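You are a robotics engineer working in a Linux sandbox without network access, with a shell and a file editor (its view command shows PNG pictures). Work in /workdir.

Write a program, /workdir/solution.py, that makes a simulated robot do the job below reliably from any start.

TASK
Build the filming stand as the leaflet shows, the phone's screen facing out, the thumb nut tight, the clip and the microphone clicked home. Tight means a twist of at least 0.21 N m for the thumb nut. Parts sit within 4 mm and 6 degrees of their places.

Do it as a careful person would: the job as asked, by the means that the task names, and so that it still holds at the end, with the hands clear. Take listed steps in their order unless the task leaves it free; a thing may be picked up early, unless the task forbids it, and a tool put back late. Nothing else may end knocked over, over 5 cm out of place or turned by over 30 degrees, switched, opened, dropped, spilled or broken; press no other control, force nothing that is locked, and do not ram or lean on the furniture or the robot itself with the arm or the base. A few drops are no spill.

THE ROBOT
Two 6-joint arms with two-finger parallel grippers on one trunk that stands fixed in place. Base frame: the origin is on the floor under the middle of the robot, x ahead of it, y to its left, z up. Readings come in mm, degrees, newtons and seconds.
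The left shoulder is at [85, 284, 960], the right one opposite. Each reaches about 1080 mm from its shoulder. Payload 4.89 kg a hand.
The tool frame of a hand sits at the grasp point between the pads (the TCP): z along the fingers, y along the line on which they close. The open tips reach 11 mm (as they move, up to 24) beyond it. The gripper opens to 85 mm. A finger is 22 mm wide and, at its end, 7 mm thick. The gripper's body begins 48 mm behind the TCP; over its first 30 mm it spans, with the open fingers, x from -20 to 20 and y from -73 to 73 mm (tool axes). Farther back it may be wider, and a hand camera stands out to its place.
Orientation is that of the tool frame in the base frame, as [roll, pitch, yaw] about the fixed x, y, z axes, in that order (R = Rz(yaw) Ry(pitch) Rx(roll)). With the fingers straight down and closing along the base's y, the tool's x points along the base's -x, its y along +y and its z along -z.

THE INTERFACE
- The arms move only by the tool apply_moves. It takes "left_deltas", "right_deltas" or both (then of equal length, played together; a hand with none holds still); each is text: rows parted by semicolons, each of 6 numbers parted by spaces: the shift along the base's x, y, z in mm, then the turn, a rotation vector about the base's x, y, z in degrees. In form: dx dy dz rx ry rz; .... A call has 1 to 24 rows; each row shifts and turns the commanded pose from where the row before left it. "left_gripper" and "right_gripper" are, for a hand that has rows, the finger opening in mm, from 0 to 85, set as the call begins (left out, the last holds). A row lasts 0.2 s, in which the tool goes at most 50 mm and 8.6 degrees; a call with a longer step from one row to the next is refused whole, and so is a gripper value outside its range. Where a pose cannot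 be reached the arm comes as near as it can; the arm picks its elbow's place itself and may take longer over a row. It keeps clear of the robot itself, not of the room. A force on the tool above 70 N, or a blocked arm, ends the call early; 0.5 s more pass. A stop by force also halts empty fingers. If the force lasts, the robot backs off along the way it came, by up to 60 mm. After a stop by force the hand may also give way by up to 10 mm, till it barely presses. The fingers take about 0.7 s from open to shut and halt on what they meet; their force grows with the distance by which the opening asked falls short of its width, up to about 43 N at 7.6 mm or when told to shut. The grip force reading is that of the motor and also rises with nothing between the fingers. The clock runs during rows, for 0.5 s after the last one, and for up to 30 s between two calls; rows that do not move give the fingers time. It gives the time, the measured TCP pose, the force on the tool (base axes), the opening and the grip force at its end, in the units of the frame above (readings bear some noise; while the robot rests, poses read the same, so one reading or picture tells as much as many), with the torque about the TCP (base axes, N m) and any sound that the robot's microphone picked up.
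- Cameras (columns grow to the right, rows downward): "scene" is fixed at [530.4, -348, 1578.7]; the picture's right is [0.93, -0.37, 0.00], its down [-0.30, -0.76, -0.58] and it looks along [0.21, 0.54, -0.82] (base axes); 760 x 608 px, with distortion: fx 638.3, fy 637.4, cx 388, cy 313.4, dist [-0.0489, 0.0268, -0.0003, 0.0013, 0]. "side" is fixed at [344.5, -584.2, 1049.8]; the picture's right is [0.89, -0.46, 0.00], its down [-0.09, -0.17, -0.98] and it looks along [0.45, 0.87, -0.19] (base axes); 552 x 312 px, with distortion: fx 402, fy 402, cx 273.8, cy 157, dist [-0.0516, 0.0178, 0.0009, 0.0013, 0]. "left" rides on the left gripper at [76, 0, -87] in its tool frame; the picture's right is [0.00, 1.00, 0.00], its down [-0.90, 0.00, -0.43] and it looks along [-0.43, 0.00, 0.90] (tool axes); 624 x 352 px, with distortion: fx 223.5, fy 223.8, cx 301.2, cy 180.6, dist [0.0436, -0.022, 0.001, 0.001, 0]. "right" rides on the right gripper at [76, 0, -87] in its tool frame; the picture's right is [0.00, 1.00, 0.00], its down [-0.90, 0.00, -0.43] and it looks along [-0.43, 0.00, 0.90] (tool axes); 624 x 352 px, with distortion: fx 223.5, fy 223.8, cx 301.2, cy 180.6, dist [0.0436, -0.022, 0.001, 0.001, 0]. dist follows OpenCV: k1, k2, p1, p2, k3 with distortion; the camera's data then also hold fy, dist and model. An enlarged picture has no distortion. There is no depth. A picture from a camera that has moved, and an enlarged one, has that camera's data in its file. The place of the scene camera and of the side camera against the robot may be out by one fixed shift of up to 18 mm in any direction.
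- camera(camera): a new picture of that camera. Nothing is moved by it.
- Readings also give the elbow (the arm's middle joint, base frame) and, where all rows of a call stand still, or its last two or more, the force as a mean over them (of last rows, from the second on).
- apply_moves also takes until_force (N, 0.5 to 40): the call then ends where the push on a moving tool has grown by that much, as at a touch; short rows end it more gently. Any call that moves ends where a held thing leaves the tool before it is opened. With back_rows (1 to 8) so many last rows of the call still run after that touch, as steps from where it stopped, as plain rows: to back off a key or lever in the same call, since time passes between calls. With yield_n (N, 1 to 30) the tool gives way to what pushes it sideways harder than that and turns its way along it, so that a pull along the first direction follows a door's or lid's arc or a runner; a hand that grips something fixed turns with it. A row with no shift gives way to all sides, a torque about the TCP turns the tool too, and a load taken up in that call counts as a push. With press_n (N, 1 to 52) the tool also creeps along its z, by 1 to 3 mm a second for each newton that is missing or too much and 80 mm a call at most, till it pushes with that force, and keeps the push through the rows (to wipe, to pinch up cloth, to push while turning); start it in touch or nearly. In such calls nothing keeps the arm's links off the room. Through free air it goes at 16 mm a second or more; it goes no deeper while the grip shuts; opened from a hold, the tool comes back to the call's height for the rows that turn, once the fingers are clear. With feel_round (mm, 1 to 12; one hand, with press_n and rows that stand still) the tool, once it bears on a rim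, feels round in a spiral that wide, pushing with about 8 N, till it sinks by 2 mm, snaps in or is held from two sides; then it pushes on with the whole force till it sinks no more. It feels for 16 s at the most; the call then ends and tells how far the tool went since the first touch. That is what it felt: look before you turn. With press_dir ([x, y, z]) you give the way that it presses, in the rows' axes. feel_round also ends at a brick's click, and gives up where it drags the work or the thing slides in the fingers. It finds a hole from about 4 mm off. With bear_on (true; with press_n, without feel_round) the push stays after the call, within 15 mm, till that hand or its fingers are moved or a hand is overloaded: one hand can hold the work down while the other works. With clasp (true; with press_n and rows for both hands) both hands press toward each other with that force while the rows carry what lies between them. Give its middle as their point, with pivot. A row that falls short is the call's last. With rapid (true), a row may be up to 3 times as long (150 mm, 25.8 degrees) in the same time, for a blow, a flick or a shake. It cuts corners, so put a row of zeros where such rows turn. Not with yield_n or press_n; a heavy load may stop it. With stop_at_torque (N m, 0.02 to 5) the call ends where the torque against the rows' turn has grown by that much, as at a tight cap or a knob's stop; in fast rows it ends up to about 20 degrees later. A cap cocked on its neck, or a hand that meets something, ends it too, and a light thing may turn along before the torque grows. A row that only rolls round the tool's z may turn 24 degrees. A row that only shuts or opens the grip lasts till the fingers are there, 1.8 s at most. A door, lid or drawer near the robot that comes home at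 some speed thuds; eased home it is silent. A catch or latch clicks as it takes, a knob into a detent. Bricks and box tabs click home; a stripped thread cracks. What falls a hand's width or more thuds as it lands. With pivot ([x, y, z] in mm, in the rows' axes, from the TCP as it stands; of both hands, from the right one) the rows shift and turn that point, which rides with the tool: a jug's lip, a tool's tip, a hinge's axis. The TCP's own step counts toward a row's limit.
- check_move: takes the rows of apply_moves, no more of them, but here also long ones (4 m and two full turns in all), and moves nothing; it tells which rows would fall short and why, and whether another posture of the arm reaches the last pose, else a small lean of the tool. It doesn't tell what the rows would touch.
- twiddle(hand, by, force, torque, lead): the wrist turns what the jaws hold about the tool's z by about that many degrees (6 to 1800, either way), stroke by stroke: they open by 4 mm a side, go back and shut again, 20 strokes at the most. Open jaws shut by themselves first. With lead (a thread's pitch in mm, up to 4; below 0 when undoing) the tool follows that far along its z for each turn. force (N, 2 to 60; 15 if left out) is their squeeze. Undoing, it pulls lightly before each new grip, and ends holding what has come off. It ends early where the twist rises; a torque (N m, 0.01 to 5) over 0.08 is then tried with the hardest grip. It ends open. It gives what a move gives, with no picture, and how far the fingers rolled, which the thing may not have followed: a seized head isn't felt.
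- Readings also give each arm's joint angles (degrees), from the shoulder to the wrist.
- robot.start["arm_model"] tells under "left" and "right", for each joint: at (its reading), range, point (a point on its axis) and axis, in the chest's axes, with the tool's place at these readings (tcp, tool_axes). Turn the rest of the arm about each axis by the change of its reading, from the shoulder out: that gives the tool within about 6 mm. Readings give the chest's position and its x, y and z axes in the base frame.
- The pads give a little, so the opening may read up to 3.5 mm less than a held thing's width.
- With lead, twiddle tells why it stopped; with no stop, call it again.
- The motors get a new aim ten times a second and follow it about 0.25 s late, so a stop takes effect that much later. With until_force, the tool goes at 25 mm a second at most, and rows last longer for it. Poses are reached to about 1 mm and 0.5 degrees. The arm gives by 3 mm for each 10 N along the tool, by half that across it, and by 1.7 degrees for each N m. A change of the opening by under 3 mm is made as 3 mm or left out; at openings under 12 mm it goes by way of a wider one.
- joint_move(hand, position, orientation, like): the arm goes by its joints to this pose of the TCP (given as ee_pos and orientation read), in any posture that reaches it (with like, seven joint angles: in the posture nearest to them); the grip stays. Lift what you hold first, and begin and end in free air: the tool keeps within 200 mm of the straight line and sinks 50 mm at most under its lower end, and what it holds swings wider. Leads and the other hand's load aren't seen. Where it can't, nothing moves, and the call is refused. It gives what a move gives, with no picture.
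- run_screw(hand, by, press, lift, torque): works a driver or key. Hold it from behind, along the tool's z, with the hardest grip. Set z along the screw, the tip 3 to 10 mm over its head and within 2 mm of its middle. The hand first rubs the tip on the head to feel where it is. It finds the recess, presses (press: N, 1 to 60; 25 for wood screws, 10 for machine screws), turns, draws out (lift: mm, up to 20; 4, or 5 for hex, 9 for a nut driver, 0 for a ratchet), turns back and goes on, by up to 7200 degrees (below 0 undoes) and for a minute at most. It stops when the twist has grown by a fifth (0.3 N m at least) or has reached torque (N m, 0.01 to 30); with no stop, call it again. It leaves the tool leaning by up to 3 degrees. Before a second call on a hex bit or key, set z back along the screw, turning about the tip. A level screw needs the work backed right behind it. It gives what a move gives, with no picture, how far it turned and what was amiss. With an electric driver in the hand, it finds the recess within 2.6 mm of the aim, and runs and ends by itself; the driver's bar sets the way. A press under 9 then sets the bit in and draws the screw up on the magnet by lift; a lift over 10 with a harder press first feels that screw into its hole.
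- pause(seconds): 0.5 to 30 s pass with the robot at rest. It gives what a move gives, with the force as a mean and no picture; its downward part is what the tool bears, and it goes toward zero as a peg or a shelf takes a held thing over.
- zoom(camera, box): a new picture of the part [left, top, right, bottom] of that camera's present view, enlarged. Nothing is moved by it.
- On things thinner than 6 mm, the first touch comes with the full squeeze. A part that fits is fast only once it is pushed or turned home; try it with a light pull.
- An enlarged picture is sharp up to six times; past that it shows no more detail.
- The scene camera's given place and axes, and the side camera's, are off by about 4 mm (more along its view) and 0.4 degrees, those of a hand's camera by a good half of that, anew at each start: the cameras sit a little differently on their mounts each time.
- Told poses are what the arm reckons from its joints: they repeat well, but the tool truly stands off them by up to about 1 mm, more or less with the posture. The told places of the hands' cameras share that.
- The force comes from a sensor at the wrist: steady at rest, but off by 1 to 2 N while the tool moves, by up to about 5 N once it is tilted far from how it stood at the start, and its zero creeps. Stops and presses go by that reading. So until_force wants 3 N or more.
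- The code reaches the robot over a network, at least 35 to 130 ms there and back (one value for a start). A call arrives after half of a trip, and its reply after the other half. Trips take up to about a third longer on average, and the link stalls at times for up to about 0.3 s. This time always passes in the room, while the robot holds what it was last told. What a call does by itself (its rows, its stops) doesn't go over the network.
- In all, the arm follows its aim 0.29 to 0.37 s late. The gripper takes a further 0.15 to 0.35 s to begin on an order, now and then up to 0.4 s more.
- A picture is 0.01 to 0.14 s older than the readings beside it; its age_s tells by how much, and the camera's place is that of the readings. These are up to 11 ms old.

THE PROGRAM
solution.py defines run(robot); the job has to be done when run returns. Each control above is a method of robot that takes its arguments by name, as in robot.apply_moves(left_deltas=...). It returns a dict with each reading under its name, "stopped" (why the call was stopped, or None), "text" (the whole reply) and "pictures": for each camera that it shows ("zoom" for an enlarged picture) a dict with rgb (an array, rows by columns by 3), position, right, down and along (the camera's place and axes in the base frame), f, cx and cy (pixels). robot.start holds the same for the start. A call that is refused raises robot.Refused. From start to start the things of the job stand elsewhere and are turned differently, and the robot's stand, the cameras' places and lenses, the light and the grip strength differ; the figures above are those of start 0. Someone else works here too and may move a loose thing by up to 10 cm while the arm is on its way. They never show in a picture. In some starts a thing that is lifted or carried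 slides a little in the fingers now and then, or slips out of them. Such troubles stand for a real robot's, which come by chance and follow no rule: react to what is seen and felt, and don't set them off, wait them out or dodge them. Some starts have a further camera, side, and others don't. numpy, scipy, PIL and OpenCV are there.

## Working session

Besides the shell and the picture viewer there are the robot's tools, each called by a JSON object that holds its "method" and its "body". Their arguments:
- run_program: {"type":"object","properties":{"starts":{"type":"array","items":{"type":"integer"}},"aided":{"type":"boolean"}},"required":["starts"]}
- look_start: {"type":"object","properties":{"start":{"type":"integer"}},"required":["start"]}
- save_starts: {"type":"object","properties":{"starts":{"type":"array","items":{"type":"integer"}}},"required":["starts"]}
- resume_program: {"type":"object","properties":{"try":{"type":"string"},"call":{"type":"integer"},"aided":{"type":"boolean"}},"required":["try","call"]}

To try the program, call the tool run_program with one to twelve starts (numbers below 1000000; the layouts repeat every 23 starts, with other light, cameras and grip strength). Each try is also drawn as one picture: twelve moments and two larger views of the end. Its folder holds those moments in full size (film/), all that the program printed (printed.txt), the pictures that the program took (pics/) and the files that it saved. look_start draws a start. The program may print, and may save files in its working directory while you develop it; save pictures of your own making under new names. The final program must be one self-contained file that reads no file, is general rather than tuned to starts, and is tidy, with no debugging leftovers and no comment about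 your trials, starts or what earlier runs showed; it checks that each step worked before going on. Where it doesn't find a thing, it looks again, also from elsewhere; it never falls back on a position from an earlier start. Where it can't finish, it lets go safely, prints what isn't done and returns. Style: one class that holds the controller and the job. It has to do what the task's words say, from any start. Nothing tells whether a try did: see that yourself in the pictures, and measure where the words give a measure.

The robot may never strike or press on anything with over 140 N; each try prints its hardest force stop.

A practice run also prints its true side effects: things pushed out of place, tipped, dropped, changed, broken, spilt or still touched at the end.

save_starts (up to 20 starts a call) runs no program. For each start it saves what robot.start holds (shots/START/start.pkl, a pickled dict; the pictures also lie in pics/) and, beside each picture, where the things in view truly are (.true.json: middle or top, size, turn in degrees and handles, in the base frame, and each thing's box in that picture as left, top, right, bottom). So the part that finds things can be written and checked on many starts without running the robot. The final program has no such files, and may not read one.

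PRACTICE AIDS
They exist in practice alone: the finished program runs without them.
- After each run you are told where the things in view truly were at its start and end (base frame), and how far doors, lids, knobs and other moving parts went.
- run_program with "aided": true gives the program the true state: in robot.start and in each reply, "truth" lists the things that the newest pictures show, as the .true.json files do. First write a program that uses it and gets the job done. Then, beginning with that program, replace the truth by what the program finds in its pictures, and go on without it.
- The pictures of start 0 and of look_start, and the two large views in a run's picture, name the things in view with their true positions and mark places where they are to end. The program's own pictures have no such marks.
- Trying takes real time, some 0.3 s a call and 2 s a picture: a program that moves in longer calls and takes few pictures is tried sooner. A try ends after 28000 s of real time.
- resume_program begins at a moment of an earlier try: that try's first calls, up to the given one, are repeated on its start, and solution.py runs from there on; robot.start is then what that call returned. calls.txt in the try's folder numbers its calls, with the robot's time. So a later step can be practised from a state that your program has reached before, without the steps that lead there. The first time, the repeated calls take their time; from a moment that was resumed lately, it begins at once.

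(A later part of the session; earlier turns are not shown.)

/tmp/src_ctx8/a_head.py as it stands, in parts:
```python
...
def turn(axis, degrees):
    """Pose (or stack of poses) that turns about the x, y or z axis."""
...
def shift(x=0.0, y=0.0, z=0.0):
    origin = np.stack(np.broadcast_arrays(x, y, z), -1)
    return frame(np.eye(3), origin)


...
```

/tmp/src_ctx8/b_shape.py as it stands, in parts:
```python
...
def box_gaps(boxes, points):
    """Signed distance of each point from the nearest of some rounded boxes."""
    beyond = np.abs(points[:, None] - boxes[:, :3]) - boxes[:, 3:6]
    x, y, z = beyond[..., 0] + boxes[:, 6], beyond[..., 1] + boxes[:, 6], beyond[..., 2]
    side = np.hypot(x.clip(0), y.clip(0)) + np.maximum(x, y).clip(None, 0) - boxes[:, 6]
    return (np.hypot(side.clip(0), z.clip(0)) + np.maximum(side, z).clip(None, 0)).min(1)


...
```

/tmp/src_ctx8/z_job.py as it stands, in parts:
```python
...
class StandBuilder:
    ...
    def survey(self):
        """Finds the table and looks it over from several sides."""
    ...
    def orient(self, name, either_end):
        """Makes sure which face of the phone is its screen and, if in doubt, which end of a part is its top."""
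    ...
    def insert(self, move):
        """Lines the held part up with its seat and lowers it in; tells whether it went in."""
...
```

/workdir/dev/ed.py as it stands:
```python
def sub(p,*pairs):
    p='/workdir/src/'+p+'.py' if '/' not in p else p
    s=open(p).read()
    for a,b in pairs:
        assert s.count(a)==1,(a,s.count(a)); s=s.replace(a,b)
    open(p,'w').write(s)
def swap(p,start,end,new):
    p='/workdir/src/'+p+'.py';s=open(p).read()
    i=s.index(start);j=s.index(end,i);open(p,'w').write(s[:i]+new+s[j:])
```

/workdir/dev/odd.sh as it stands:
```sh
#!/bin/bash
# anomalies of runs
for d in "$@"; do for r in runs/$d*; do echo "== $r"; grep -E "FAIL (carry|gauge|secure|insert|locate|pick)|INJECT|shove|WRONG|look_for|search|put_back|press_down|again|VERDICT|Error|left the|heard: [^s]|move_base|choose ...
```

```bash
cd /workdir; dev/odd.sh 024_start18 024_start19 024_start20 024_start21 024_start22 024_start39
```

```text
== runs/024_start18
  35  303   55  choose_site -> [2] 
  35  303   55 move_base [819.2  89.  739.7] 
  35  303   55  carry <base left #13 [819.2  89. ]>
 128  457  204 carry <nut right #22 [694.7 197.8]>
 154  504  248 carry <battery left #27 [665.6  10.9]>
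 177  549  289 carry <mic left #12 [698.5 130.4]>
 212  636  358   look_for mic [698.5 130.4 754.7]
 226  655  368    search18 sightings mic 0.63 (array([702.1, 126.5, 753.4]), '') None
 231  664  378    search19 confirm mic 0.58 (array([702.2, 126.5, 753.9]), '') None
 231  664  378   FAIL locate left -> False 
 231  664  378   FAIL pick_up <bar left #24 seat> -> False 
 231  664  378  FAIL carry -> False 
 574 1425 1022   >> grip stopped in row 4 (left hand): the held thing left the tool
== runs/024_start19
 106  419  158 carry <nut left #24 [909.7 433.7]>
 132  457  197 carry <clip right #20 [647.2 101.4]>
 513 1312  924   >> follow stopped in row 15 (left hand): the held thing left the tool
 513 1312  928   FAIL insert <foam left #22 seat> -> False 
== runs/024_start20
  34  287   52  choose_site -> [2] 
  34  287   52 move_base [852.4  45.6 739.9] 
  34  287   52  carry <base left #12 [852.4  45.6]>
 118  441  192 carry <mic left #86 [666.  249.5]>
 482 1239  846   fit49 foam lrs sup 0.09/154 [-0.1 -2.   0.  -0.   0.   0.1]  
 484 1240  846   look_for foam [857.5 499.8 739.9]
 499 1258  858    search50 sightings foam 0.77 (array([902. , 458.3, 740.1]), '') None
 504 1268  866    search51 confirm foam 0.63 (array([901.9, 458.7, 740. ]), '') None
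 504 1268  866   FAIL locate left -> False 
 504 1268  866   FAIL pick_up <foam left #23 seat> -> False 
 504 1268  866  FAIL carry -> False 
 534 1318  905   >> follow stopped in row 16 (left hand): the held thing left the tool
 534 1318  909   FAIL insert <foam left #22 seat> -> False 
== runs/024_start21
  34  302   52  choose_site -> [2] 
  34  302   52 move_base [865.9  79.1 740.1] 
  34  302   52  carry <base left #12 [865.9  79.1]>
 122  448  196 carry <nut left #24 [795.1 -51.4]>
 148  489  237 carry <light left #14 [670.2 117.5]>
== runs/024_start22
  34  331   53  choose_site -> [2] 
  34  331   53 move_base [857.3  78.6 739.9] 
  34  331   53  carry <base left #12 [857.3  78.6]>
 121  489  215 carry <cradle right #11 [ 686.4 -150.9]>
 140  528  253 carry <light left #8 [764.3 380.7]>
 169  578  300 carry <mic left #10 [837.4 396.3]>
 510 1408  989   press_down <mic left #37 seat>
== runs/024_start39
  36  323   62  choose_site -> [2] 
  36  323   62 move_base [838.9  51.5 739.9] 
  36  323   62  carry <base left #10 [838.9  51.5]>
 130  487  231 carry <nut right #24 [703.1 167.9]>
 160  536  280 carry <light left #13 [720.3 -60.1]>
 183  581  322 carry <mic left #10 [ 652.7 -185.9]>
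 406 1147  804   >> follow stopped in row 6 (left hand): the held thing left the tool
 410 1156  816   look_for light [720.6 -68.8 903.8]
 424 1281  824    search38 sightings light 0.55 (array([712.9, -85. , 740.1]), '') None
 429 1314  860    search39 confirm light 0.51 (array([712.8, -85.1, 740. ]), '') None
 429 1314  860  FAIL carry -> False 
```

```bash
cd /workdir; cat src/b_shape.py | sed -n 60,164p; cat src/d_fit.py
```

```text
    rows = []
    for start, end, one, other in solid.edges:
        length = np.linalg.norm(end - start)
        count = int(np.ceil(length / spacing))
        rows += [[*start + (end - start) * (i + 0.5) / count, *(end - start) / length,
                  *one, *other, length / count] for i in range(count)]
    return np.array(rows)


def model(*pieces, spacing=2.0):
    """Edge model of a union of convex pieces; a pair of pieces is a solid and its hole."""
    bodies = [(convex(p[0]), convex(p[1])) if isinstance(p, tuple) else (convex(p), None)
              for p in pieces]
    rows = np.vstack([edge_samples(s, spacing) for body in bodies for s in body if s is not None])
    point, tangent, one, other = (rows[:, i:i + 3] for i in (0, 3, 6, 9))
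    sharp = (one * other).sum(1) < np.cos(np.radians(24))
    # An edge is real unless the material around it is solid, empty or one flat face.
    middle, across = unit(one + other), unit(one - other)
    ring = np.array([contains(bodies, point + 0.2 * (np.cos(a) * middle + np.sin(a) * across))
                     for a in np.radians(np.arange(3, 360, 15))])
    filled = ring.sum(0)
    real = (filled > 0) & (filled < len(ring)) & (~sharp | (2 * filled != len(ring)))
    corners = np.vstack([solid.corners for solid, _ in bodies])
    return SimpleNamespace(
        bodies=bodies, point=point[real], tangent=tangent[real], one=one[real], other=other[real],
        sharp=sharp[real], weight=rows[real, 12] / spacing, corners=corners, templates={},
        middle=(corners.min(0) + corners.max(0)) / 2, half=np.ptp(corners, axis=0) / 2,
        boxes=np.array([rounded_box(solid.corners) for solid, _ in bodies]))


def rounded_box(corners):
    """Middle, half sizes and radius of the upright edges of the box around some points."""
    middle, half = (corners.min(0) + corners.max(0)) / 2, np.ptp(corners, axis=0) / 2
    gap = half[:2].sum() - np.abs(corners - middle)[:, :2].sum(1).max()
    return np.r_[middle, half, min(gap / (2 - np.sqrt(2)), *half[:2])]


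def crossing(solid, points, rays, grow):
    """Distances along the rays at which they enter and leave a convex solid."""
    gap = points @ solid.planes[:, :3].T + solid.planes[:, 3] - grow
    rate = rays @ solid.planes[:, :3].T + 1e-9
    distance = -gap / rate
    return (np.where(rate < 0, distance, 0).max(1).clip(0), np.where(rate > 0, distance, 1e9).min(1))


def hidden(shape, points, eye, grow=-0.05):
    """Which points the shape hides from the eye, all given in the shape's frame."""
    rays = unit(eye - points)
    near = np.linalg.norm(np.cross(shape.middle - points, rays), axis=1) < np.linalg.norm(shape.half) + 1
    points, rays, blocked = points[near], rays[near], np.zeros(len(points), bool)
    for solid, hole in shape.bodies if near.any() else ():
        enter, leave = crossing(solid, points, rays, grow)
        through = leave > enter
        if hole is not None:
            first, last = crossing(hole, points, rays, 0.02)
            through &= (enter < first) | (leave > last)
        blocked[near] |= through
    return blocked


def visible(shape, eye):
    """Indices of the edge samples that show from the eye, given in the shape's frame."""
    rays = eye - shape.point
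    rim = (rays * shape.one).sum(1) * (rays * shape.other).sum(1) < 0
    index = np.flatnonzero(shape.sharp | rim)
    return index[~hidden(shape, shape.point[index], eye)]



def box_gaps(boxes, points):
    """Signed distance of each point from the nearest of some rounded boxes."""
    beyond = np.abs(points[:, None] - boxes[:, :3]) - boxes[:, 3:6]
    x, y, z = beyond[..., 0] + boxes[:, 6], beyond[..., 1] + boxes[:, 6], beyond[..., 2]
    side = np.hypot(x.clip(0), y.clip(0)) + np.maximum(x, y).clip(None, 0) - boxes[:, 6]
    return (np.hypot(side.clip(0), z.clip(0)) + np.maximum(side, z).clip(None, 0)).min(1)


def clearance(centres, radii, things, far=30.0):
    """Least gap, up to far, between each set of balls and a list of (shape, pose)."""
    gaps, radii = np.full(centres.shape[:-1], far), np.broadcast_to(radii, centres.shape[:-1])
    flat = centres.reshape(-1, 3)
    low, high = flat.min(0, initial=1e6) - radii.max(initial=0), flat.max(0, initial=-1e6) + radii.max(initial=0)
    for shape, pose in things:
        middle, half = place(pose, shape.middle), np.abs(pose[:3, :3]) @ shape.half + far
        if (middle + half > low).all() and (middle - half < high).all():
            local = place(inverse(pose), flat).reshape(centres.shape)
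            beyond = np.abs(local - shape.middle) - shape.half
            near = np.maximum(np.maximum(beyond[..., 0], beyond[..., 1]), beyond[..., 2]) < radii + far
            gaps[near] = np.minimum(gaps[near], box_gaps(shape.boxes, local[near]) - radii[near])
    return gaps.min(-1)


def obstacle(boxes):
    """A shape that is only to be kept clear of, from rows of rounded boxes."""
    low, high = (boxes[:, :3] - boxes[:, 3:6]).min(0), (boxes[:, :3] + boxes[:, 3:6]).max(0)
    return SimpleNamespace(boxes=boxes, middle=(low + high) / 2, half=(high - low) / 2)


def spread_out(points, count):
    """Indices of some points that cover them all evenly."""
    chosen, distance = [], np.full(len(points), np.inf)
    for _ in range(count):
        chosen.append(distance.argmax())
        distance = np.minimum(distance, np.linalg.norm(points - points[chosen[-1]], axis=1))
    return np.array(chosen)


# ---------------------------------------------------------------- fitting models to pictures

def make_view(source, picture, camera, centres, radii, things):
    """A picture with its camera's pose, the things known then and the depth of the robot in it."""
    rgb = picture['rgb']
    view = SimpleNamespace(
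        source=source, rgb=rgb, tone=cv2.GaussianBlur(rgb.astype(np.float32), (0, 0), 0.8), camera=camera,
        f=picture['f'], centre=np.array([picture['cx'], picture['cy']]), size=np.array(rgb.shape[1::-1]),
        cover=np.full(rgb.shape[:2], 1e6, np.float32), things=things, maps={}, white=None)
    rays, angles = centres - camera[:3, 3], np.radians(np.arange(0, 360, 30))[:, None]
    across = unit(np.cross(rays, camera[:3, 1] + 0.01))[:, None]
    rims = np.cos(angles) * across + np.sin(angles) * np.cross(unit(rays)[:, None], across)
    pixels, depths = project(view, centres[:, None] + (1.05 * radii[:, None, None] + 2) * rims)
    for i in np.argsort(-depths.mean(1)):
        if np.linalg.norm(rays[i]) > radii[i] and depths[i].max() > 20:
            cv2.fillConvexPoly(view.cover, contour(pixels[i]), float(depths[i].mean()))
    return view


def contour(pixels):
    return cv2.convexHull(pixels.clip(-3e4, 3e4).round().astype(np.int32))


def project(view, points):
    """Pixels and depths of points given in the robot's frame."""
    local = place(inverse(view.camera), points)
    depth = np.maximum(local[..., 2], 1.0)
    return view.centre + view.f * local[..., :2] / depth[..., None], depth


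def picture_spots(lens, local):
    """Where points in a camera's frame lie in its plain picture, as fractions of the picture's size."""
    flat = local[..., :2] / local[..., 2:].clip(1)
    square = (flat ** 2).sum(-1, keepdims=True).clip(None, 2.5)
    pixels = flat * (1 + square * (lens['dist'][0] + square * lens['dist'][1])) * lens['f'] + (lens['cx'], lens['cy'])
    return pixels / lens['rgb'].shape[1::-1]


def sample(image, pixels):
    """Values of an image at the nearest pixels."""
    return image[(pixels[..., 1] + 0.5).clip(0, image.shape[0] - 1).astype(int),
                 (pixels[..., 0] + 0.5).clip(0, image.shape[1] - 1).astype(int)]


def unblocked(points, eye, things):
    """Which points none of the named things hides from the eye."""
    seen = np.ones(len(points), bool)
    for name, pose in things.items():
        back = inverse(pose)
        seen[seen] = ~hidden(SHAPES[name], place(back, points[seen]), place(back, eye), -0.3)
    return seen


def without(things, *names):
    return {name: pose for name, pose in things.items() if name not in names}


def in_sight(view, points):
    """Which points lie in the picture and aren't hidden by the robot."""
    pixels, depth = project(view, points)
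    return ((pixels > 3) & (pixels < view.size - 4)).all(-1) & (depth < sample(view.cover, pixels))


def edge_candidates(item, pose, view, reach):
    """The picture's edges within reach (mm) of each visible sample of a guess's edges."""
    shape, eye = item.shape, view.camera[:3, 3]
    index = visible(shape, place(inverse(pose), eye))
    points = place(pose, shape.point[index])
    pixels, depth = project(view, points)
    along = project(view, points + shape.tangent[index] @ pose[:3, :3].T)[0] - pixels
    keep = in_sight(view, points) & (np.linalg.norm(along, axis=1) > 0.25 * view.f / depth)
    keep[keep] = unblocked(points[keep], eye, without(view.things, item.name))
    if keep.sum() < 5:
        return None
    index, pixels, along, scale = index[keep], pixels[keep], unit(along[keep]), view.f / depth[keep]
    normal = along[:, ::-1] * [1, -1]
    half = int(np.clip(reach * np.median(scale), 3, 45)) + 2
    steps = np.arange(-half, half + 1)
    profile = 0
    for aside in (-2, 0, 2):
        line = ((pixels + aside * along)[:, None] + steps[:, None] * normal[:, None]).astype(np.float32)
        profile += cv2.remap(view.tone, line[..., 0], line[..., 1], cv2.INTER_CUBIC,
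                             borderMode=cv2.BORDER_REPLICATE) / 3
    slope = np.sqrt(((profile[:, 2:] - profile[:, :-2]) ** 2).mean(2)) / 2
    before, here, after = slope[:, :-2], slope[:, 1:-1], slope[:, 2:]
    contrast = here / (profile[:, 2:-2].mean(2) + 25)
    peaks = np.where((here > before) & (here >= after), contrast, 0)
    offset = steps[2:-2] + 0.5 * (before - after) / np.minimum(before - 2 * here + after, -1e-9)
    best = np.argsort(-peaks, axis=1)[:, :6]
    peaks, offset = np.take_along_axis(peaks, best, 1), np.take_along_axis(offset, best, 1)
    floor = 0.008 + 2.0 * np.percentile(contrast, 25)
    strength = peaks ** 3 / (peaks ** 3 + floor ** 3) * (peaks / peaks[:, :1].clip(1e-6)) ** 0.3
    return SimpleNamespace(view=view, points=shape.point[index], length=shape.weight[index], normal=normal,
                           scale=scale, strength=strength,
                           found=(pixels * normal).sum(1)[:, None] + offset.clip(-half, half))


def edge_pull(match, in_camera, blur):
    """Per sample: gap to its edge (mm), its weight and the way (camera frame) that closes it."""
    view, local = match.view, place(in_camera, match.points)
    flat = local[:, :2] / local[:, 2:]
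    gaps = (match.found - ((view.centre + view.f * flat) * match.normal).sum(1)[:, None])
    gaps /= match.scale[:, None]
    likely = match.strength * np.exp(-0.5 * (gaps / np.maximum(blur, 0.7 / match.scale[:, None])) ** 2)
    total = likely.sum(1)
    share = match.length / max(match.length.sum(), 40) * total / (total + 0.25)
    return SimpleNamespace(gap=(likely * gaps).sum(1) / (total + 1e-9), local=local, support=likely.max(1),
                           way=np.c_[match.normal, -(match.normal * flat).sum(1)],
                           weight=share / (0.04 ** 2 + (0.08 / match.scale) ** 2))


def level_frame(name, pose):
    """The frame at a part's middle whose z axis is upright and whose y axis goes the way of the part's."""
    return shift(*place(pose, SHAPES[name].middle)) @ turn('z', np.degrees(np.arctan2(-pose[0, 1], pose[1, 1])))


def guess(name, pose, spread, views, pivot=None, shape=None):
    """A pose to be refined in some views.

    spread: how far it may be off, as shifts along and turns about the axes of the frame
    pivot (by default the part's level frame).
    """
    pivot = level_frame(name, pose) if pivot is None else pivot
    return SimpleNamespace(name=name, shape=shape or SHAPES[name], first=rigid(pose), pose=pose, spread=spread,
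                           views=views, pivot=rigid(pivot), support=0.0, seen=0.0)


def fit(guesses, mounts=None, reach=2.5):
    """Moves the guesses till their models' edges lie on those in their views.

    mounts tells for each camera how far its pose may be off; the errors found are returned.
    Each guess gets its pose, its change, the doubt that remains, the number of edge samples
    in sight and the share of them that the pictures support.
    """
    sources = sorted({view.source for item in guesses for view in item.views})
    spreads = [item.spread for item in guesses] + [(mounts or {}).get(s, [1e-4] * 6) for s in sources]
    prior = np.concatenate(spreads, dtype=float) ** -2
    state, normal = np.zeros((len(spreads), 6)), np.diag(prior)
    errors = {source: np.eye(4) for source in sources}

    def in_camera(item, view):
        return inverse(view.camera @ errors[view.source]) @ item.pose

    for span in (reach, min(reach, 1.2)):
        matches = [(i, edge_candidates(item, view.camera @ in_camera(item, view), view, span + 0.5))
                   for i, item in enumerate(guesses) for view in item.views]
        for blur in np.geomspace(span / 2, 0.2, 9):
            normal, pull, tally = np.diag(prior), -prior * state.ravel(), np.zeros((len(guesses), 2))
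            for i, match in matches:
                if match is None:
                    continue
                item, view = guesses[i], match.view
                edge = edge_pull(match, in_camera(item, view), blur)
                to_pivot = inverse(item.pivot) @ view.camera @ errors[view.source]
                way = edge.way @ to_pivot[:3, :3].T
                slope = np.c_[way, np.radians(np.cross(place(to_pivot, edge.local) - state[i, :3], way)),
                              -edge.way, -np.radians(np.cross(edge.local, edge.way))]
                columns = np.r_[6 * i + np.arange(6), 6 * (len(guesses) + sources.index(view.source)) + np.arange(6)]
                normal[np.ix_(columns, columns)] += slope.T @ (slope * edge.weight[:, None])
                pull[columns] += slope.T @ (edge.weight * edge.gap)
                tally[i] += edge.support @ match.length, match.length.sum()
            state += np.linalg.solve(normal, pull).reshape(-1, 6)
            errors = dict(zip(sources, map(from_twist, state[len(guesses):])))
            for item, change, (supported, seen) in zip(guesses, state, tally):
                item.pose = item.pivot @ from_twist(change) @ inverse(item.pivot) @ item.first
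                item.change, item.support, item.seen = change, supported / max(seen, 1), seen
    for item, doubt in zip(guesses, np.sqrt(np.diag(np.linalg.inv(normal))).reshape(-1, 6)):
        item.doubt = doubt
    return errors


def stitch(tiles):
    """One picture from overlapping enlargements of the four quarters of a view."""
    f = np.mean([tile['f'] for tile in tiles])
    spans = np.array([[-tile['cx'], -tile['cy'], tile['rgb'].shape[1] - tile['cx'] - 1,
                       tile['rgb'].shape[0] - tile['cy'] - 1] for tile in tiles])
    spans *= np.array([f / tile['f'] for tile in tiles])[:, None]
    low = np.sort(spans[:, :2], axis=0)[1]
    size = tuple((np.sort(spans[:, 2:], axis=0)[-2] - low).astype(int))
    total, weights = 0, 0
    for tile, span in zip(tiles, spans):
        warp = np.c_[np.eye(2) * f / tile['f'], span[:2] - low]
        ramp = np.outer(*(np.bartlett(n) + 1e-3 for n in tile['rgb'].shape[:2])) ** 4
        weight = cv2.warpAffine(ramp, warp, size)[..., None] + 1e-30
        total += weight * cv2.warpAffine(tile['rgb'], warp, size, flags=cv2.INTER_CUBIC,
                                         borderMode=cv2.BORDER_REPLICATE)
        weights += weight
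    return dict(rgb=(total / weights).round().astype(np.uint8), f=f, cx=-low[0], cy=-low[1])
```

```bash
cd /workdir; cat src/f_find.py
```

```text
# ---------------------------------------------------------------- finding things

TABLE_HEIGHT = 740.0
# The least share of a model's edges that a picture has to bear out.
SUPPORTED = 0.35
# Ranges of hue, saturation and brightness, the table's colour counting as white.
PALE, DARK = ((-140, 220), (0, 0.25), (0.45, 9)), ((-140, 220), (0, 0.25), (0, 0.72))
COLOURS = {
    'base': DARK, 'cradle': DARK, 'mic': DARK, 'pole': PALE, 'leaflet': PALE,
    'light': ((-140, 220), (0, 0.7), (0.2, 9)),
    'bar': ((-140, -50), (0.04, 0.25), (0.3, 9)), 'bank': ((-35, 26), (0.15, 0.8), (0.3, 9)),
    'nut': ((12, 36), (0.6, 9), (0, 9)), 'clip': ((61, 110), (0.24, 9), (0, 9)),
    'foam': ((-75, -35), (0.3, 9), (0, 9)), 'battery': ((135, 190), (0.25, 9), (0, 0.85)),
    'filter': ((38, 62), (0.55, 9), (0, 9)), 'rest': ((42, 72), (0.15, 0.85), (0, 9)),
    'phone': [((-140, 220), (0, 0.35), (0, 0.58)), ((-140, -90), (0.2, 0.8), (0, 9))]}
# Points inside each thing at which its colour is looked for; the first one leads the search.
CORES = {
    'base': [(0, 0, 9), (60, 40, 9), (-60, 40, 9), (60, -40, 9), (-60, -40, 9)],
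    'bank': [(0, 0, 30), (32, 0, 30), (-32, 0, 30)], 'pole': [(0, 0, 60), (0, 0, 20), (0, 0, 105)],
    'bar': [(0, 0, 6), (50, 25, 6), (-50, 25, 6), (95, 25, 6), (-95, 25, 6)],
    'nut': [(0, 0, 9), (10, 0, 12), (-10, 0, 12), (0, 10, 12), (0, -10, 12)],
    'cradle': [(0, 0, 15), (0, 9.5, 55), (0, 9.5, 90), (50, 0, 20), (-50, 0, 20)],
    'phone': [(0, 0, 35), (45, 0, 45), (-45, 0, 25)], 'clip': [(0, -3, 7), (8, -8, 7), (-8, -8, 7)],
    'light': [(0, 0, 20), (0, -8, 62)], 'battery': [(0, 0, 25), (0, 0, 12), (0, 0, 45)],
    'filter': [(0, 0, 40), (22, 0, 50), (-22, 0, 50)], 'mic': [(0, 0, 35), (0, 0, 7), (0, 0, 50)],
    'foam': [(0, 0, 22), (0, 0, 36)], 'leaflet': [(0, 0, 130), (100, 0, 280), (190, 0, 280)],
    'rest': [(0, 0, 14), (45, 29, 14), (-45, 29, 14), (45, -30, 14), (-45, -30, 14)]}
# The turn about z after which a thing looks the same; 0 for round things.
PERIODS = {name: 360 for name in CORES} | {'nut': 0, 'mic': 0, 'foam': 0} | dict.fromkeys(
    ('bank', 'pole', 'battery', 'filter'), 180)


def grid(xs, ys, z=0.0):
    return np.stack(np.broadcast_arrays(xs[None, :], ys[:, None], z), -1)


def patch(middle):
    """Points on the table top round a spot."""
    return grid(np.linspace(-130, 130, 5) + middle[0], np.linspace(-130, 130, 5) + middle[1], TABLE_HEIGHT).reshape(-1, 3)


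def find_table(views, cell=6.0):
    """Pose and contrast of the table top: the rectangle that is brighter than all around it."""
    axis = np.arange(-2100, 2100, cell)
    points = grid(axis, axis, TABLE_HEIGHT)
    slopes = np.zeros((len(axis), len(axis), 2), np.float32)
    for view in views:
        light = np.log(sample(view.tone.min(2), project(view, points)[0]) + 20)
        seen = cv2.erode(in_sight(view, points).astype(np.uint8), np.ones((7, 7)))
        slope = np.stack(np.gradient(cv2.GaussianBlur(light, (0, 0), 1.5))[::-1], -1)
        slopes += seen[..., None] * slope / (np.linalg.norm(slope, axis=-1, keepdims=True) + 0.05)
    length, depth = (SHAPES['table'].corners.max(0)[:2] / cell).round().astype(int)
    middle, best = len(axis) / 2, (0.0, None)
    for angle in np.arange(-180, 0, 1.0):
        warp = cv2.getRotationMatrix2D((middle, middle), angle, 1)
        turned = cv2.warpAffine(slopes, warp, slopes.shape[:2]) @ warp[:, :2].T.astype(np.float32)
        ends = cv2.boxFilter(turned[..., 0], -1, (1, 2 * depth), normalize=False)
        sides = cv2.boxFilter(turned[..., 1], -1, (2 * length, 1), normalize=False)
        score = (np.roll(ends, length, 1) - np.roll(ends, -length, 1)
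                 + np.roll(sides, depth, 0) - np.roll(sides, -depth, 0))
        row, column = np.unravel_index(score.argmax(), score.shape)
        if score.max() > best[0]:
            best = score.max(), turn('z', angle) @ shift(axis[column], axis[row], TABLE_HEIGHT)
    return best[1], best[0] / (4 * (length + depth))


def table_white(view, table):
    """The colour of the table top in a view."""
    points = place(table, grid(np.arange(-650, 650, 20), np.arange(-340, 340, 20))).reshape(-1, 3)
    points = points[in_sight(view, points)]
    return np.median(sample(view.tone, project(view, points)[0]), axis=0) if len(points) > 200 else None


def colour_at(view, pixels):
    """Hue, saturation and brightness against the table's colour."""
    red, green, blue = np.moveaxis(sample(view.tone, pixels) / view.white + 0.08, -1, 0)
    mean, x, y = (red + green + blue) / 3, red - green, (red + green) / 2 - blue
    return np.stack([(np.degrees(np.arctan2(y, x)) + 140) % 360 - 140, np.hypot(x, y) / mean, mean - 0.08], -1)


def has_colour(name, view, pixels):
    colour, ranges = colour_at(view, pixels)[..., None, :], np.reshape(COLOURS[name], (-1, 3, 2))
    return ((colour >= ranges[..., 0]) & (colour <= ranges[..., 1])).all(-1).any(-1)


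def edge_map(view, scale, tolerance):
    """Strength of the edges of eight directions near each pixel, and the map's pixels per picture pixel.

    scale: the picture's pixels per millimetre; tolerance: how near (mm) an edge has to be.
    """
    shrink = min(1.0, 0.7 ** np.round(np.log(scale * tolerance / 2.5) / -np.log(0.7)))
    size = 2 * int(np.clip(round(scale * shrink * tolerance), 1, 4)) + 1
    if (shrink, size) not in view.maps:
        tone = cv2.resize(view.tone, None, fx=shrink, fy=shrink, interpolation=cv2.INTER_AREA)
        dx, dy = (cv2.Sobel(tone, cv2.CV_32F, i, 1 - i) / 8 for i in (1, 0))
        contrast = np.sqrt((dx * dx + dy * dy).mean(2)) / (tone.mean(2) + 25)
        angle = np.arctan2(2 * (dx * dy).sum(2), (dx * dx - dy * dy).sum(2))
        floor = 0.012 + 2 * np.median(contrast)
        strength = contrast ** 2 / (contrast ** 2 + floor ** 2)
        strength *= (contrast / (cv2.dilate(contrast, np.ones((3, 3))) + 1e-9)) ** 2
        disc = cv2.getStructuringElement(cv2.MORPH_ELLIPSE, (size, size))
        layers = [cv2.dilate((255 * strength * np.cos(angle - np.float32(i * np.pi / 4)).clip(0) ** 2).astype(np.uint8),
                             disc) for i in range(8)]
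        view.maps = dict(list(view.maps.items())[-3:])
        view.maps[shrink, size] = cv2.merge([cv2.addWeighted(layers[i], 1, layers[i - 4], -0.35, 0) for i in range(8)])
    return view.maps[shrink, size], shrink


def edge_templates(shape, eyes, count=48):
    """For each eye (in the shape's frame): rows of (point, tangent) spread over the edges in sight."""
    rays = unit(eyes - shape.middle)
    keys = (np.round(np.degrees(np.arccos(rays[:, 2])) / 15) * 100
            + np.round(np.degrees(np.arctan2(rays[:, 1], rays[:, 0])) / 15) % 24).astype(int)
    keys, index = np.unique(keys, return_inverse=True)
    for key in set(keys) - set(shape.templates):
        ray = (turn('z', 15 * (key % 100) + 0.5) @ turn('y', 15 * (key // 100) + 0.5))[:3, 2]
        rows = visible(shape, shape.middle + 500 * ray)
        length = np.cumsum(shape.weight[rows] * np.linalg.norm(np.cross(shape.tangent[rows], ray), axis=1))
        rows = rows[np.searchsorted(length, (np.arange(count) + 0.5) / count * length[-1])]
        shape.templates[key] = np.c_[shape.point[rows], shape.tangent[rows]].astype(np.float32)
    return np.array([shape.templates[key] for key in keys])[index]


def open_depth(view, name):
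    """Per pixel, the depth up to which neither the robot nor another known thing is in the way."""
    depths, (right, down, along, height) = view.cover.copy(), view.camera[2]
    for other, pose in without(view.things, name).items():
        for solid, _ in SHAPES[other].bodies:
            corners = place(pose, solid.corners)
            pixels, depth = project(view, corners)
            low, high = (limit.clip(0, view.size).astype(int) for limit in (pixels.min(0), pixels.max(0) + 2))
            if depth.min() > 20 and (high > low).all():
                part = depths[low[1]:high[1], low[0]:high[0]]
                mask = cv2.fillConvexPoly(np.zeros(part.shape, np.uint8), contour(pixels - low), 1) > 0
                x, y = ((np.arange(low[i], high[i]) - view.centre[i]) / view.f for i in (0, 1))
                above = (corners[:, 2].max() + 3 - height) / np.minimum(right * x + down * y[:, None] + along, -0.05)
                before = max(depth.min() - 15, 0.6 * depth.max())
                np.minimum(part, np.clip(above, before, max(before, depth.max())), out=part, where=mask)
    depths[[0, -1]] = depths[:, [0, -1]] = 0
    return depths


def view_evidence(name, poses, view, depths, tolerance):
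    """For each pose: how well a view bears it out (0 to 1), and how much that view counts."""
    in_camera = (inverse(view.camera) @ poses).astype(np.float32)
    rows = edge_templates(SHAPES[name], inverse(in_camera)[:, :3, 3])
    back = in_camera[:, :3, :3].swapaxes(1, 2)
    points, tangents = rows[..., :3] @ back + in_camera[:, None, :3, 3], rows[..., 3:] @ back
    depth = np.maximum(points[..., 2], 1)
    flat = points[..., :2] / depth[..., None]
    along = tangents[..., :2] - flat * tangents[..., 2:]
    direction = (np.arctan2(along[..., 1], along[..., 0]) * (8 / np.pi) + 12.5).astype(int) % 8
    pixels = (view.centre + view.f * flat).astype(np.float32)
    seen = depth < sample(depths, pixels)
    if not seen.any():
        return np.zeros(len(poses)), np.zeros(len(poses))
    scale = view.f / np.median(depth[seen][::7])
    layers, shrink = edge_map(view, scale, tolerance)
    column, row = (((pixels[..., i] + 0.5) * shrink).clip(0, layers.shape[1 - i] - 1).astype(int) for i in (0, 1))
    edges = (layers[row, column, direction] * seen).sum(1) / (255 * seen.sum(1).clip(1))
    pixels, depth = project(view, place(poses, CORES[name]))
    shown = depth < sample(depths, pixels)
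    colour = ((has_colour(name, view, pixels) & shown).sum(1) + 0.25) / (shown.sum(1) + 0.5)
    return edges * (0.3 + 0.7 * np.minimum(1.4 * colour, 1)), seen.mean(1) ** 2 * min(scale, 2.0)


def evidence(name, poses, views, tolerance=1.5, keep=None):
    """How well the views bear out each pose of a thing, and how much of it they show.

    With keep, poses that fall behind are dropped view by view, down to that many.
    """
    total, weight, alive = np.zeros(len(poses)), np.zeros(len(poses)), np.arange(len(poses))
    for view in views:
        depths = open_depth(view, name)
        for part in np.array_split(alive, len(alive) // 4000 + 1):
            score, share = view_evidence(name, poses[part], view, depths, tolerance)
            total[part] += score * share
            weight[part] += share
        if keep and len(alive) > keep:
            outlook, judged = total[alive] / (weight[alive] + 0.01), weight[alive] > 0.3
            if judged.any():
                alive = alive[~judged | (outlook >= min(np.quantile(outlook[judged], 0.6), 0.35))]
    scores = np.zeros(len(poses))
    scores[alive] = total[alive] / (weight[alive] + 0.15)
    return scores, weight


def resting_poses(name):
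    """The ways in which a part can lie on z = 0; the way it is mounted comes first if it can stand so."""
    shape, period = SHAPES[name], PERIODS[name]
    corners = shape.corners - np.average(shape.boxes[:, :3], axis=0, weights=shape.boxes[:, 3:6].prod(1))
    downs, poses = [], []
    for down in sorted(convex(corners).planes[:, :3], key=lambda normal: normal[2]):
        if period == 0:
            down = np.array([np.hypot(*down[:2]), 0, down[2]])
        axis = unit(np.cross(down, (0, 0, -1)) + (0, 1e-9, 0))
        pose = from_twist(np.r_[0, 0, 0, axis * np.degrees(np.arccos(np.clip(-down[2], -1, 1)))])
        around = np.arange(90, 450, 30 if period else 180)
        tipped = turn('z', around) @ turn('x', 5) @ turn('z', -around) @ pose
        stable = place(tipped, corners)[..., 2].min(1).max() < place(pose, corners)[:, 2].min()
        twins = (down, down * [-1, -1, 1]) if period == 180 else (down,)
        if stable and all(twin @ other < 0.96 for twin in twins for other in downs):
            downs.append(down)
            poses.append(shift(z=-place(pose, shape.corners)[:, 2].min()) @ pose)
    return poses


RESTING = {name: resting_poses(name) for name in CORES if name != 'leaflet'}


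def table_poses(name, resting, spots, views, cell):
    """Poses of a thing at those spots (x, y) where the views show its colour and some edges."""
    core = place(resting, CORES[name][0])
    points = np.c_[spots, np.full(len(spots), TABLE_HEIGHT + core[2])]
    votes, weight = np.zeros(len(spots)), np.zeros(len(spots))
    for view in views:
        pixels, depth = project(view, points)
        seen = depth < sample(open_depth(view, name), pixels)
        if seen.any():
            scale = view.f / np.median(depth[seen])
            nearby = pixels[:, None] + 4 * scale * np.array([(0, 0), (1, 0), (-1, 0), (0, 1), (0, -1)])
            layers, shrink = edge_map(view, scale, cell)
            busy = cv2.dilate(layers.max(2), np.ones((int(24 * scale * shrink) + 1,) * 2)) > 110
            votes += seen * has_colour(name, view, nearby).any(1) * (0.5 + 0.5 * sample(busy, pixels * shrink))
            weight += seen
    share = votes / (weight + 0.1)
    best = np.argsort(-share)[:8000]
    best = best[share[best] > 0.55]
    upright = lean(resting) < 1 or lean(resting) > 179
    period = PERIODS[name] if upright else 360
    radius = np.linalg.norm(place(resting, SHAPES[name].corners)[:, :2] - core[:2], axis=1).max()
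    yaws = np.arange(0, max(period, 1), min(np.degrees(1.4 * cell / radius), 15))
    return (shift(*points[best].T[:, :, None]) @ (turn('z', yaws) @ shift(*-core) @ resting)).reshape(-1, 4, 4)


LEVEL = np.array([4, 4, 0.1, 0.05, 0.05, 6])
TIPPED = np.array([4, 4, 1, 1.5, 1.5, 6])
PROPPED = np.array([4, 4, 4, 5, 5, 6])
SLOTTED = np.array([3, 3, 0.2, 2, 0.05, 1.5])
# The parts that stand in the rest, and how far from its middle their slots are.
SLOTS = {'phone': -20.0, 'filter': 19.5}
# Where (x, z) the phone's back has its lenses and the battery's faces have their print.
MARKS = {'phone': (np.linspace(-64, -26, 14), np.linspace(43, 61, 7)),
         'battery': (np.linspace(-13, 13, 27), np.linspace(38, 46, 9))}
# How things are laid out, if not simply upright on the table.
AS_LAID_OUT = {'leaflet': [shift(z=3) @ turn('x', -29.5)], 'mic': RESTING['mic'][:2], 'phone': [], 'filter': []}
# Shaky ways to stand in which a part may be left by a fall.
ON_EDGE = {'phone': [np.eye(4)]}


def slotted(name, pose):
    return name in SLOTS and abs(pose[2, 1]) < 0.35


def play(name, pose):
    """How far a loose thing may be off a pose found for it."""
    if slotted(name, pose):
        return SLOTTED
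    return TIPPED if lean(pose) > 1 else LEVEL


def front_runners(name, poses, views, cell, count):
    """Those of some rough poses that the views bear out best, no two of them alike."""
    corners = SHAPES[name].corners
    scores = evidence(name, poses, views, 0.8 * cell, keep=12000)[0]
    order = np.argsort(-scores)[:50 * count]
    order = order[scores[order] >= 0.75 * scores.max()]
    marks = place(poses[order], corners[spread_out(corners, 6)])
    chosen, free = [], np.ones(len(order), bool)
    while free.any() and len(chosen) < count:
        chosen.append(free.argmax())
        free &= np.linalg.norm(marks - marks[chosen[-1]], axis=-1).max(1) > 2.2 * cell
    return poses[order[chosen]]


def best_pose(name, poses, views, spread, cell, mounts=None, pivot=None):
    """The pose near one of some rough ones that the views bear out best, and its score."""
    if not len(poses):
        return None, 0.0
    found = [guess(name, pose, spread, views, pivot) for pose in front_runners(name, poses, views, cell, 6)]
    for item in found:
        fit([item], mounts, reach=cell)
    poses = np.array([item.pose for item in found])
    scores, shown = evidence(name, poses, views, 0.5 * cell)
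    scores += np.array([item.support for item in found]) * shown / (shown + 0.2)
    return poses[scores.argmax()], scores.max() / 2


def propped_pose(name, poses, views, mounts=None):
    """Like best_pose, for a thing that may lean on others: it is shaken into place in ever smaller steps."""
    shape, chance = SHAPES[name], np.random.default_rng(0)
    middle, corners = shift(*shape.middle), shape.corners[spread_out(shape.corners, 24)]
    angles = np.degrees(1 / np.hypot(np.roll(shape.half, 1), np.roll(shape.half, 2)))
    for step in (7, 6, 5, 4, 3, 2.5, 2) if len(poses) else ():
        best = front_runners(name, poses, views, step / 2 + 2, 16)
        shakes = from_twist(step * chance.normal(0, 1, (4000 // len(best), 6)) * np.r_[0.6, 0.6, 0.6, angles])
        poses = np.vstack([best, (best[:, None] @ middle @ shakes @ inverse(middle)).reshape(-1, 4, 4)])
        poses = shift(z=(TABLE_HEIGHT - place(poses, corners)[..., 2].min(1)).clip(0)) @ poses
    return best_pose(name, poses, views, PROPPED, 3.0, mounts)


def likeliest(name, expected, others, spread, views, pivot, mounts, shape=None):
    """A guess at an expected pose, unless the views plainly speak for one near some others."""
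    kept, rival = (guess(name, pose, spread, views, pivot, shape)
                   for pose in (expected, best_pose(name, others, views, spread, 3.0, mounts, pivot)[0]))
    for item in kept, rival:
        fit([item], mounts, reach=3)
    plain = rival.support > kept.support + 0.04 + 6 / (kept.seen + 10)
    return guess(name, rival.pose if plain else expected, spread, views, pivot, shape)


def refuted(item):
    """Whether the views show enough of a guess's place to tell that the thing isn't there."""
    return item.seen > 40 and item.support < SUPPORTED


def slot_poses(name, rest, alongs, acrosses, tips, on_end):
    """Poses of a flat part that stands in the rest; the phone may also stand on end."""
    rolls = (0, 90, -90) if on_end and name == 'phone' else (0,)
    along, across, tipped, facing, roll = np.array(list(product(alongs, acrosses, tips, (0, 180), rolls)), float).T
    middle, half = SHAPES[name].middle, SHAPES[name].half
    return (rest @ shift(along, across, 6) @ turn('x', tipped) @ turn('z', facing)
            @ shift(z=np.where(roll, half[0], half[2])) @ turn('y', roll) @ shift(*-middle))


def flipped(name, pose, axis, angle=180):
    """A pose turned about an axis through the part's middle."""
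    middle = shift(*SHAPES[name].middle)
    return pose @ middle @ turn(axis, angle) @ inverse(middle)


def face_colours(name, pose, view, xs, zs):
    """How squarely a view faces a part's front (below 0: its back), and the colours of a grid on that face."""
    eye = view.camera[:3, 3]
    facing = -unit(place(inverse(pose), eye) - SHAPES[name].middle)[1]
    points = place(pose, grid(xs, zs, -SHAPES[name].half[1] * np.sign(facing)).reshape(-1, 3)[:, [0, 2, 1]])
    seen = in_sight(view, points) & unblocked(points, eye, without(view.things, name))
    if abs(facing) < 0.35 or seen.mean() < 0.3:
        return 0.0, np.ones((1, 3))
    return facing * seen.mean(), sample(view.tone, project(view, points[seen])[0]) / view.white


def screen_votes(pose, view):
    """From 1, where a view plainly shows the phone's screen to be in front, to -1 for its blue back."""
    facing, colours = face_colours('phone', pose, view, np.linspace(-66, 66, 12), np.linspace(30, 63, 5))
    return facing * np.clip(1 - np.percentile(colours[:, 2] - colours[:, 0], 80) / 0.03, -1, 1)


def top_votes(name, pose, view):
    """From 1, where a view plainly shows a part's mark at the end where it belongs, to -1 for the other end."""
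    (facing, here), (other, there) = (face_colours(name, end, view, *MARKS[name])
                                      for end in (pose, flipped(name, pose, 'y')))
    if name == 'phone' and facing > 0:
        return 0.0
    here, there = (np.ptp(np.percentile(np.log(colours[:, 0] + 0.05), (10, 90))) for colours in (here, there))
    return min(abs(facing), abs(other)) * np.clip((here - there) / 0.25, -1, 1)


def camera_shift(view, names):
    """The sideways shift of a view's camera that lays some known things onto their images."""
    steps = np.arange(-27.0, 28, 1.5)
    shifts = shift(*grid(steps, steps).reshape(-1, 3).T)
    total = 0
    for name in names:
        poses = view.camera @ inverse(shifts) @ inverse(view.camera) @ view.things[name]
        total += evidence(name, poses, [view], 2.5)[0] * np.linalg.norm(SHAPES[name].half) ** 0.5
    return shifts[np.argmax(total)]


def find_clutter(views, table, cell=10.0):
    """Boxes (table frame) around whatever else stands on the table: what all views show as not bare."""
    heights = np.arange(8, 150, 12.0)
    local = np.stack([grid(np.arange(-650, 651, cell), np.arange(-340, 341, cell), z) for z in heights])
    points = place(table, local.reshape(-1, 3))
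    taken, bare = np.zeros(len(points)), np.zeros(len(points))
    for view in views:
        pixels, depth = project(view, points)
        eye = place(inverse(table), view.camera[:3, 3])
        behind = eye + (local - eye) * eye[2] / (eye[2] - local[..., 2:])
        on_table = (np.abs(behind[..., :2]) < SHAPES['table'].half[:2] - 15).all(-1).ravel()
        seen = on_table & (sample(open_depth(view, None), pixels) > depth + 300)
        _, saturation, brightness = colour_at(view, pixels).T
        plain = (saturation < 0.17) & (brightness > 0.5)
        taken += seen & ~plain
        bare += seen & plain
    filled = ((taken >= 2) & (bare <= 0.2 * taken)).reshape(local.shape[:3])
    tops = (filled * (heights[:, None, None] + 12)).max(0) * filled[:4].any(0)
    count, labels = cv2.connectedComponents((tops > 0).astype(np.uint8))
    clutter = []
    for label in range(1, count):
        middles, half = local[0][labels == label], tops[labels == label] / 2
        if filled[:, labels == label].sum() >= 25:
            sizes = np.full((len(half), 2), cell)
            clutter.append(obstacle(np.c_[middles[:, :2], half, sizes, half, sizes[:, 0]]))
    return clutter
```

```bash
cd /workdir/dev; cat > /tmp/e3.py <<'EOF'
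import sys; sys.path.insert(0,'/workdir/dev')
from ed import sub, swap
sub('b_shape',('''of some rounded boxes."""
    beyond = np.abs(points[:, None]''','''of some rounded boxes."""
    if len(points) * len(boxes) > 20000:
        return np.concatenate([box_gaps(boxes, half) for half in np.array_split(points, 2)])
    beyond = np.abs(points[:, None]'''),("]\n\n\n\ndef box_gaps","]\n\n\ndef box_gaps"))
sub('f_find',('''    return (shift(*points[best].T[:, :, None]) @ (turn('z', yaws) @ shift(*-core) @ resting)).reshape(-1, 4, 4)
''','''    turned = turn('z', yaws) @ shift(*-core) @ resting
    return np.matmul(shift(*points[best].T[:, :, None]), turned, dtype=np.float32).reshape(-1, 4, 4)
'''),("    return poses[order[chosen]]\n","    return poses[order[chosen]].astype(float)\n"),
("len(alive) // 4000 + 1","len(alive) // 2000 + 1"))
sub('z_job',('''    def build(self):
        views = self.survey()
''','''    def get_bearings(self):
        """Finds the parts, whatever else stands on the table, and which way the phone faces."""
        views = self.survey()
'''),('''        self.orient('phone', False)
        choice''','''        self.orient('phone', False)

    def build(self):
        self.get_bearings()
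        choice'''))
EOF
python /tmp/e3.py; sed -n 1,83p ../src/a_head.py; OMP_NUM_THREADS=1 python t36.py 024_start21 | tr '\n' ';'
```

```text
"""Builds the filming stand of the leaflet with a two-armed robot.

Parts are found by fitting edge models to camera pictures. Every grasp and path is
planned against a model of the room, and every step is measured before the next one.
Units are millimetres, degrees and newtons; poses are 4x4 matrices.
"""
from itertools import islice, product
from types import SimpleNamespace

import cv2
import numpy as np
from scipy.spatial import ConvexHull
from scipy.spatial.transform import Rotation


# ---------------------------------------------------------------- rigid motions

def turn(axis, degrees):
    """Pose (or stack of poses) that turns about the x, y or z axis."""
    i, j = {'x': (1, 2), 'y': (2, 0), 'z': (0, 1)}[axis]
    c, s = np.cos(np.radians(degrees)), np.sin(np.radians(degrees))
    pose = np.tile(np.eye(4), np.shape(degrees) + (1, 1))
    pose[..., i, i], pose[..., i, j], pose[..., j, i], pose[..., j, j] = c, -s, s, c
    return pose


def shift(x=0.0, y=0.0, z=0.0):
    origin = np.stack(np.broadcast_arrays(x, y, z), -1)
    return frame(np.eye(3), origin)


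def frame(rotation, origin):
    pose = np.tile(np.eye(4), np.shape(origin)[:-1] + (1, 1))
    pose[..., :3, :3], pose[..., :3, 3] = rotation, origin
    return pose


def inverse(pose):
    back = pose[..., :3, :3].swapaxes(-1, -2)
    return frame(back, -(back @ pose[..., :3, 3:])[..., 0])


def place(pose, points):
    """Points moved by a pose, or by each of a stack of poses."""
    origin = pose[:3, 3] if pose.ndim == 2 else pose[..., None, :3, 3]
    return np.asarray(points, float) @ pose[..., :3, :3].swapaxes(-1, -2) + origin


def from_twist(twist):
    """Pose (or stack of poses) from a shift and a rotation vector."""
    return frame(Rotation.from_rotvec(twist[..., 3:], degrees=True).as_matrix(), twist[..., :3])


def to_twist(pose):
    return np.r_[pose[:3, 3], Rotation.from_matrix(pose[:3, :3]).as_rotvec(degrees=True)]


def rigid(pose):
    """A pose rid of rounding errors."""
    return from_twist(to_twist(pose))


def pose_step(start, end):
    """Shift and turn, along and about the robot's axes, from one pose to another."""
    return to_twist(frame(end[:3, :3] @ start[:3, :3].T, end[:3, 3] - start[:3, 3]))


def apply_step(pose, step):
    return frame(from_twist(step)[:3, :3] @ pose[:3, :3], pose[:3, 3] + step[:3])


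def heading(pose):
    return np.degrees(np.arctan2(pose[..., 1, 0], pose[..., 0, 0]))


def lean(pose):
    """Angle between a pose's z axis and the vertical."""
    return np.degrees(np.arccos(np.clip(pose[..., 2, 2], -1, 1)))


def unit(vectors):
    return vectors / (np.linalg.norm(vectors, axis=-1, keepdims=True) + 1e-12)

start 11;imports 79;src rss 102 peak 102;views rss 248 peak 248;[(1163, 1457, 3), (657, 1178, 3), (657, 1178, 3), (657, 1178, 3), (657, 1178, 3), (657, 1178, 3), (657, 1178, 3)];table rss 251 peak 300; leaflet rss 294 peak 328; base rss 412 peak 442; bar rss 437 peak 437; rest rss 437 peak 437; phone rss 437 peak 437; filter rss 437 peak 437; bank rss 437 peak 437; cradle rss 442 peak 442; battery rss 442 peak 442; foam rss 442 peak 442; nut rss 442 peak 442; clip rss 442 peak 442; mic rss 550 peak 550; light rss 550 peak 550; pole rss 556 peak 556; bar rss 547 peak 556; rest rss 547 peak 547; phone rss 547 peak 547; filter rss 547 peak 547; bank rss 547 peak 547; cradle rss 458 peak 547; clip rss 547 peak 547; mic rss 560 peak 560; light rss 560 peak 560; pole rss 550 peak 560;stock rss 550 peak 550;clutter rss 550 peak 550; light rss 551 peak 551;fallen light rss 551 peak 551; bar rss 551 peak 551;fallen bar rss 551 peak 551;del rss 388 peak 551;site rss 388 peak 388;nut rss 388 peak 388;mic rss 388 peak 388;light rss 388 peak 388;viewpoints rss 388 peak 388;armgap rss 388 peak 388;
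```

```bash
cd /workdir; ls -l --time-style=full-iso runs/015_start*/survey.pkl runs/015_start*/calls.txt runs/015_start*/film.png | awk '{print $7,$9}' | cut -c1-8,19- | sort | grep -v calls
```

```text
00:00:00 runs/015_start0/film.png
00:00:00 runs/015_start1/film.png
00:00:00 runs/015_start10/film.png
00:00:00 runs/015_start11/film.png
00:00:00 runs/015_start2/film.png
00:00:00 runs/015_start3/film.png
00:00:00 runs/015_start4/film.png
00:00:00 runs/015_start5/film.png
00:00:00 runs/015_start6/film.png
00:00:00 runs/015_start7/film.png
00:00:00 runs/015_start8/film.png
00:00:00 runs/015_start9/film.png
11:48:27 runs/015_start11/survey.pkl
11:48:28 runs/015_start1/survey.pkl
11:48:29 runs/015_start10/survey.pkl
11:48:29 runs/015_start5/survey.pkl
11:48:36 runs/015_start3/survey.pkl
11:48:40 runs/015_start2/survey.pkl
11:48:42 runs/015_start4/survey.pkl
11:48:42 runs/015_start8/survey.pkl
11:48:42 runs/015_start9/survey.pkl
11:48:48 runs/015_start0/survey.pkl
11:48:49 runs/015_start6/survey.pkl
11:48:52 runs/015_start7/survey.pkl
```

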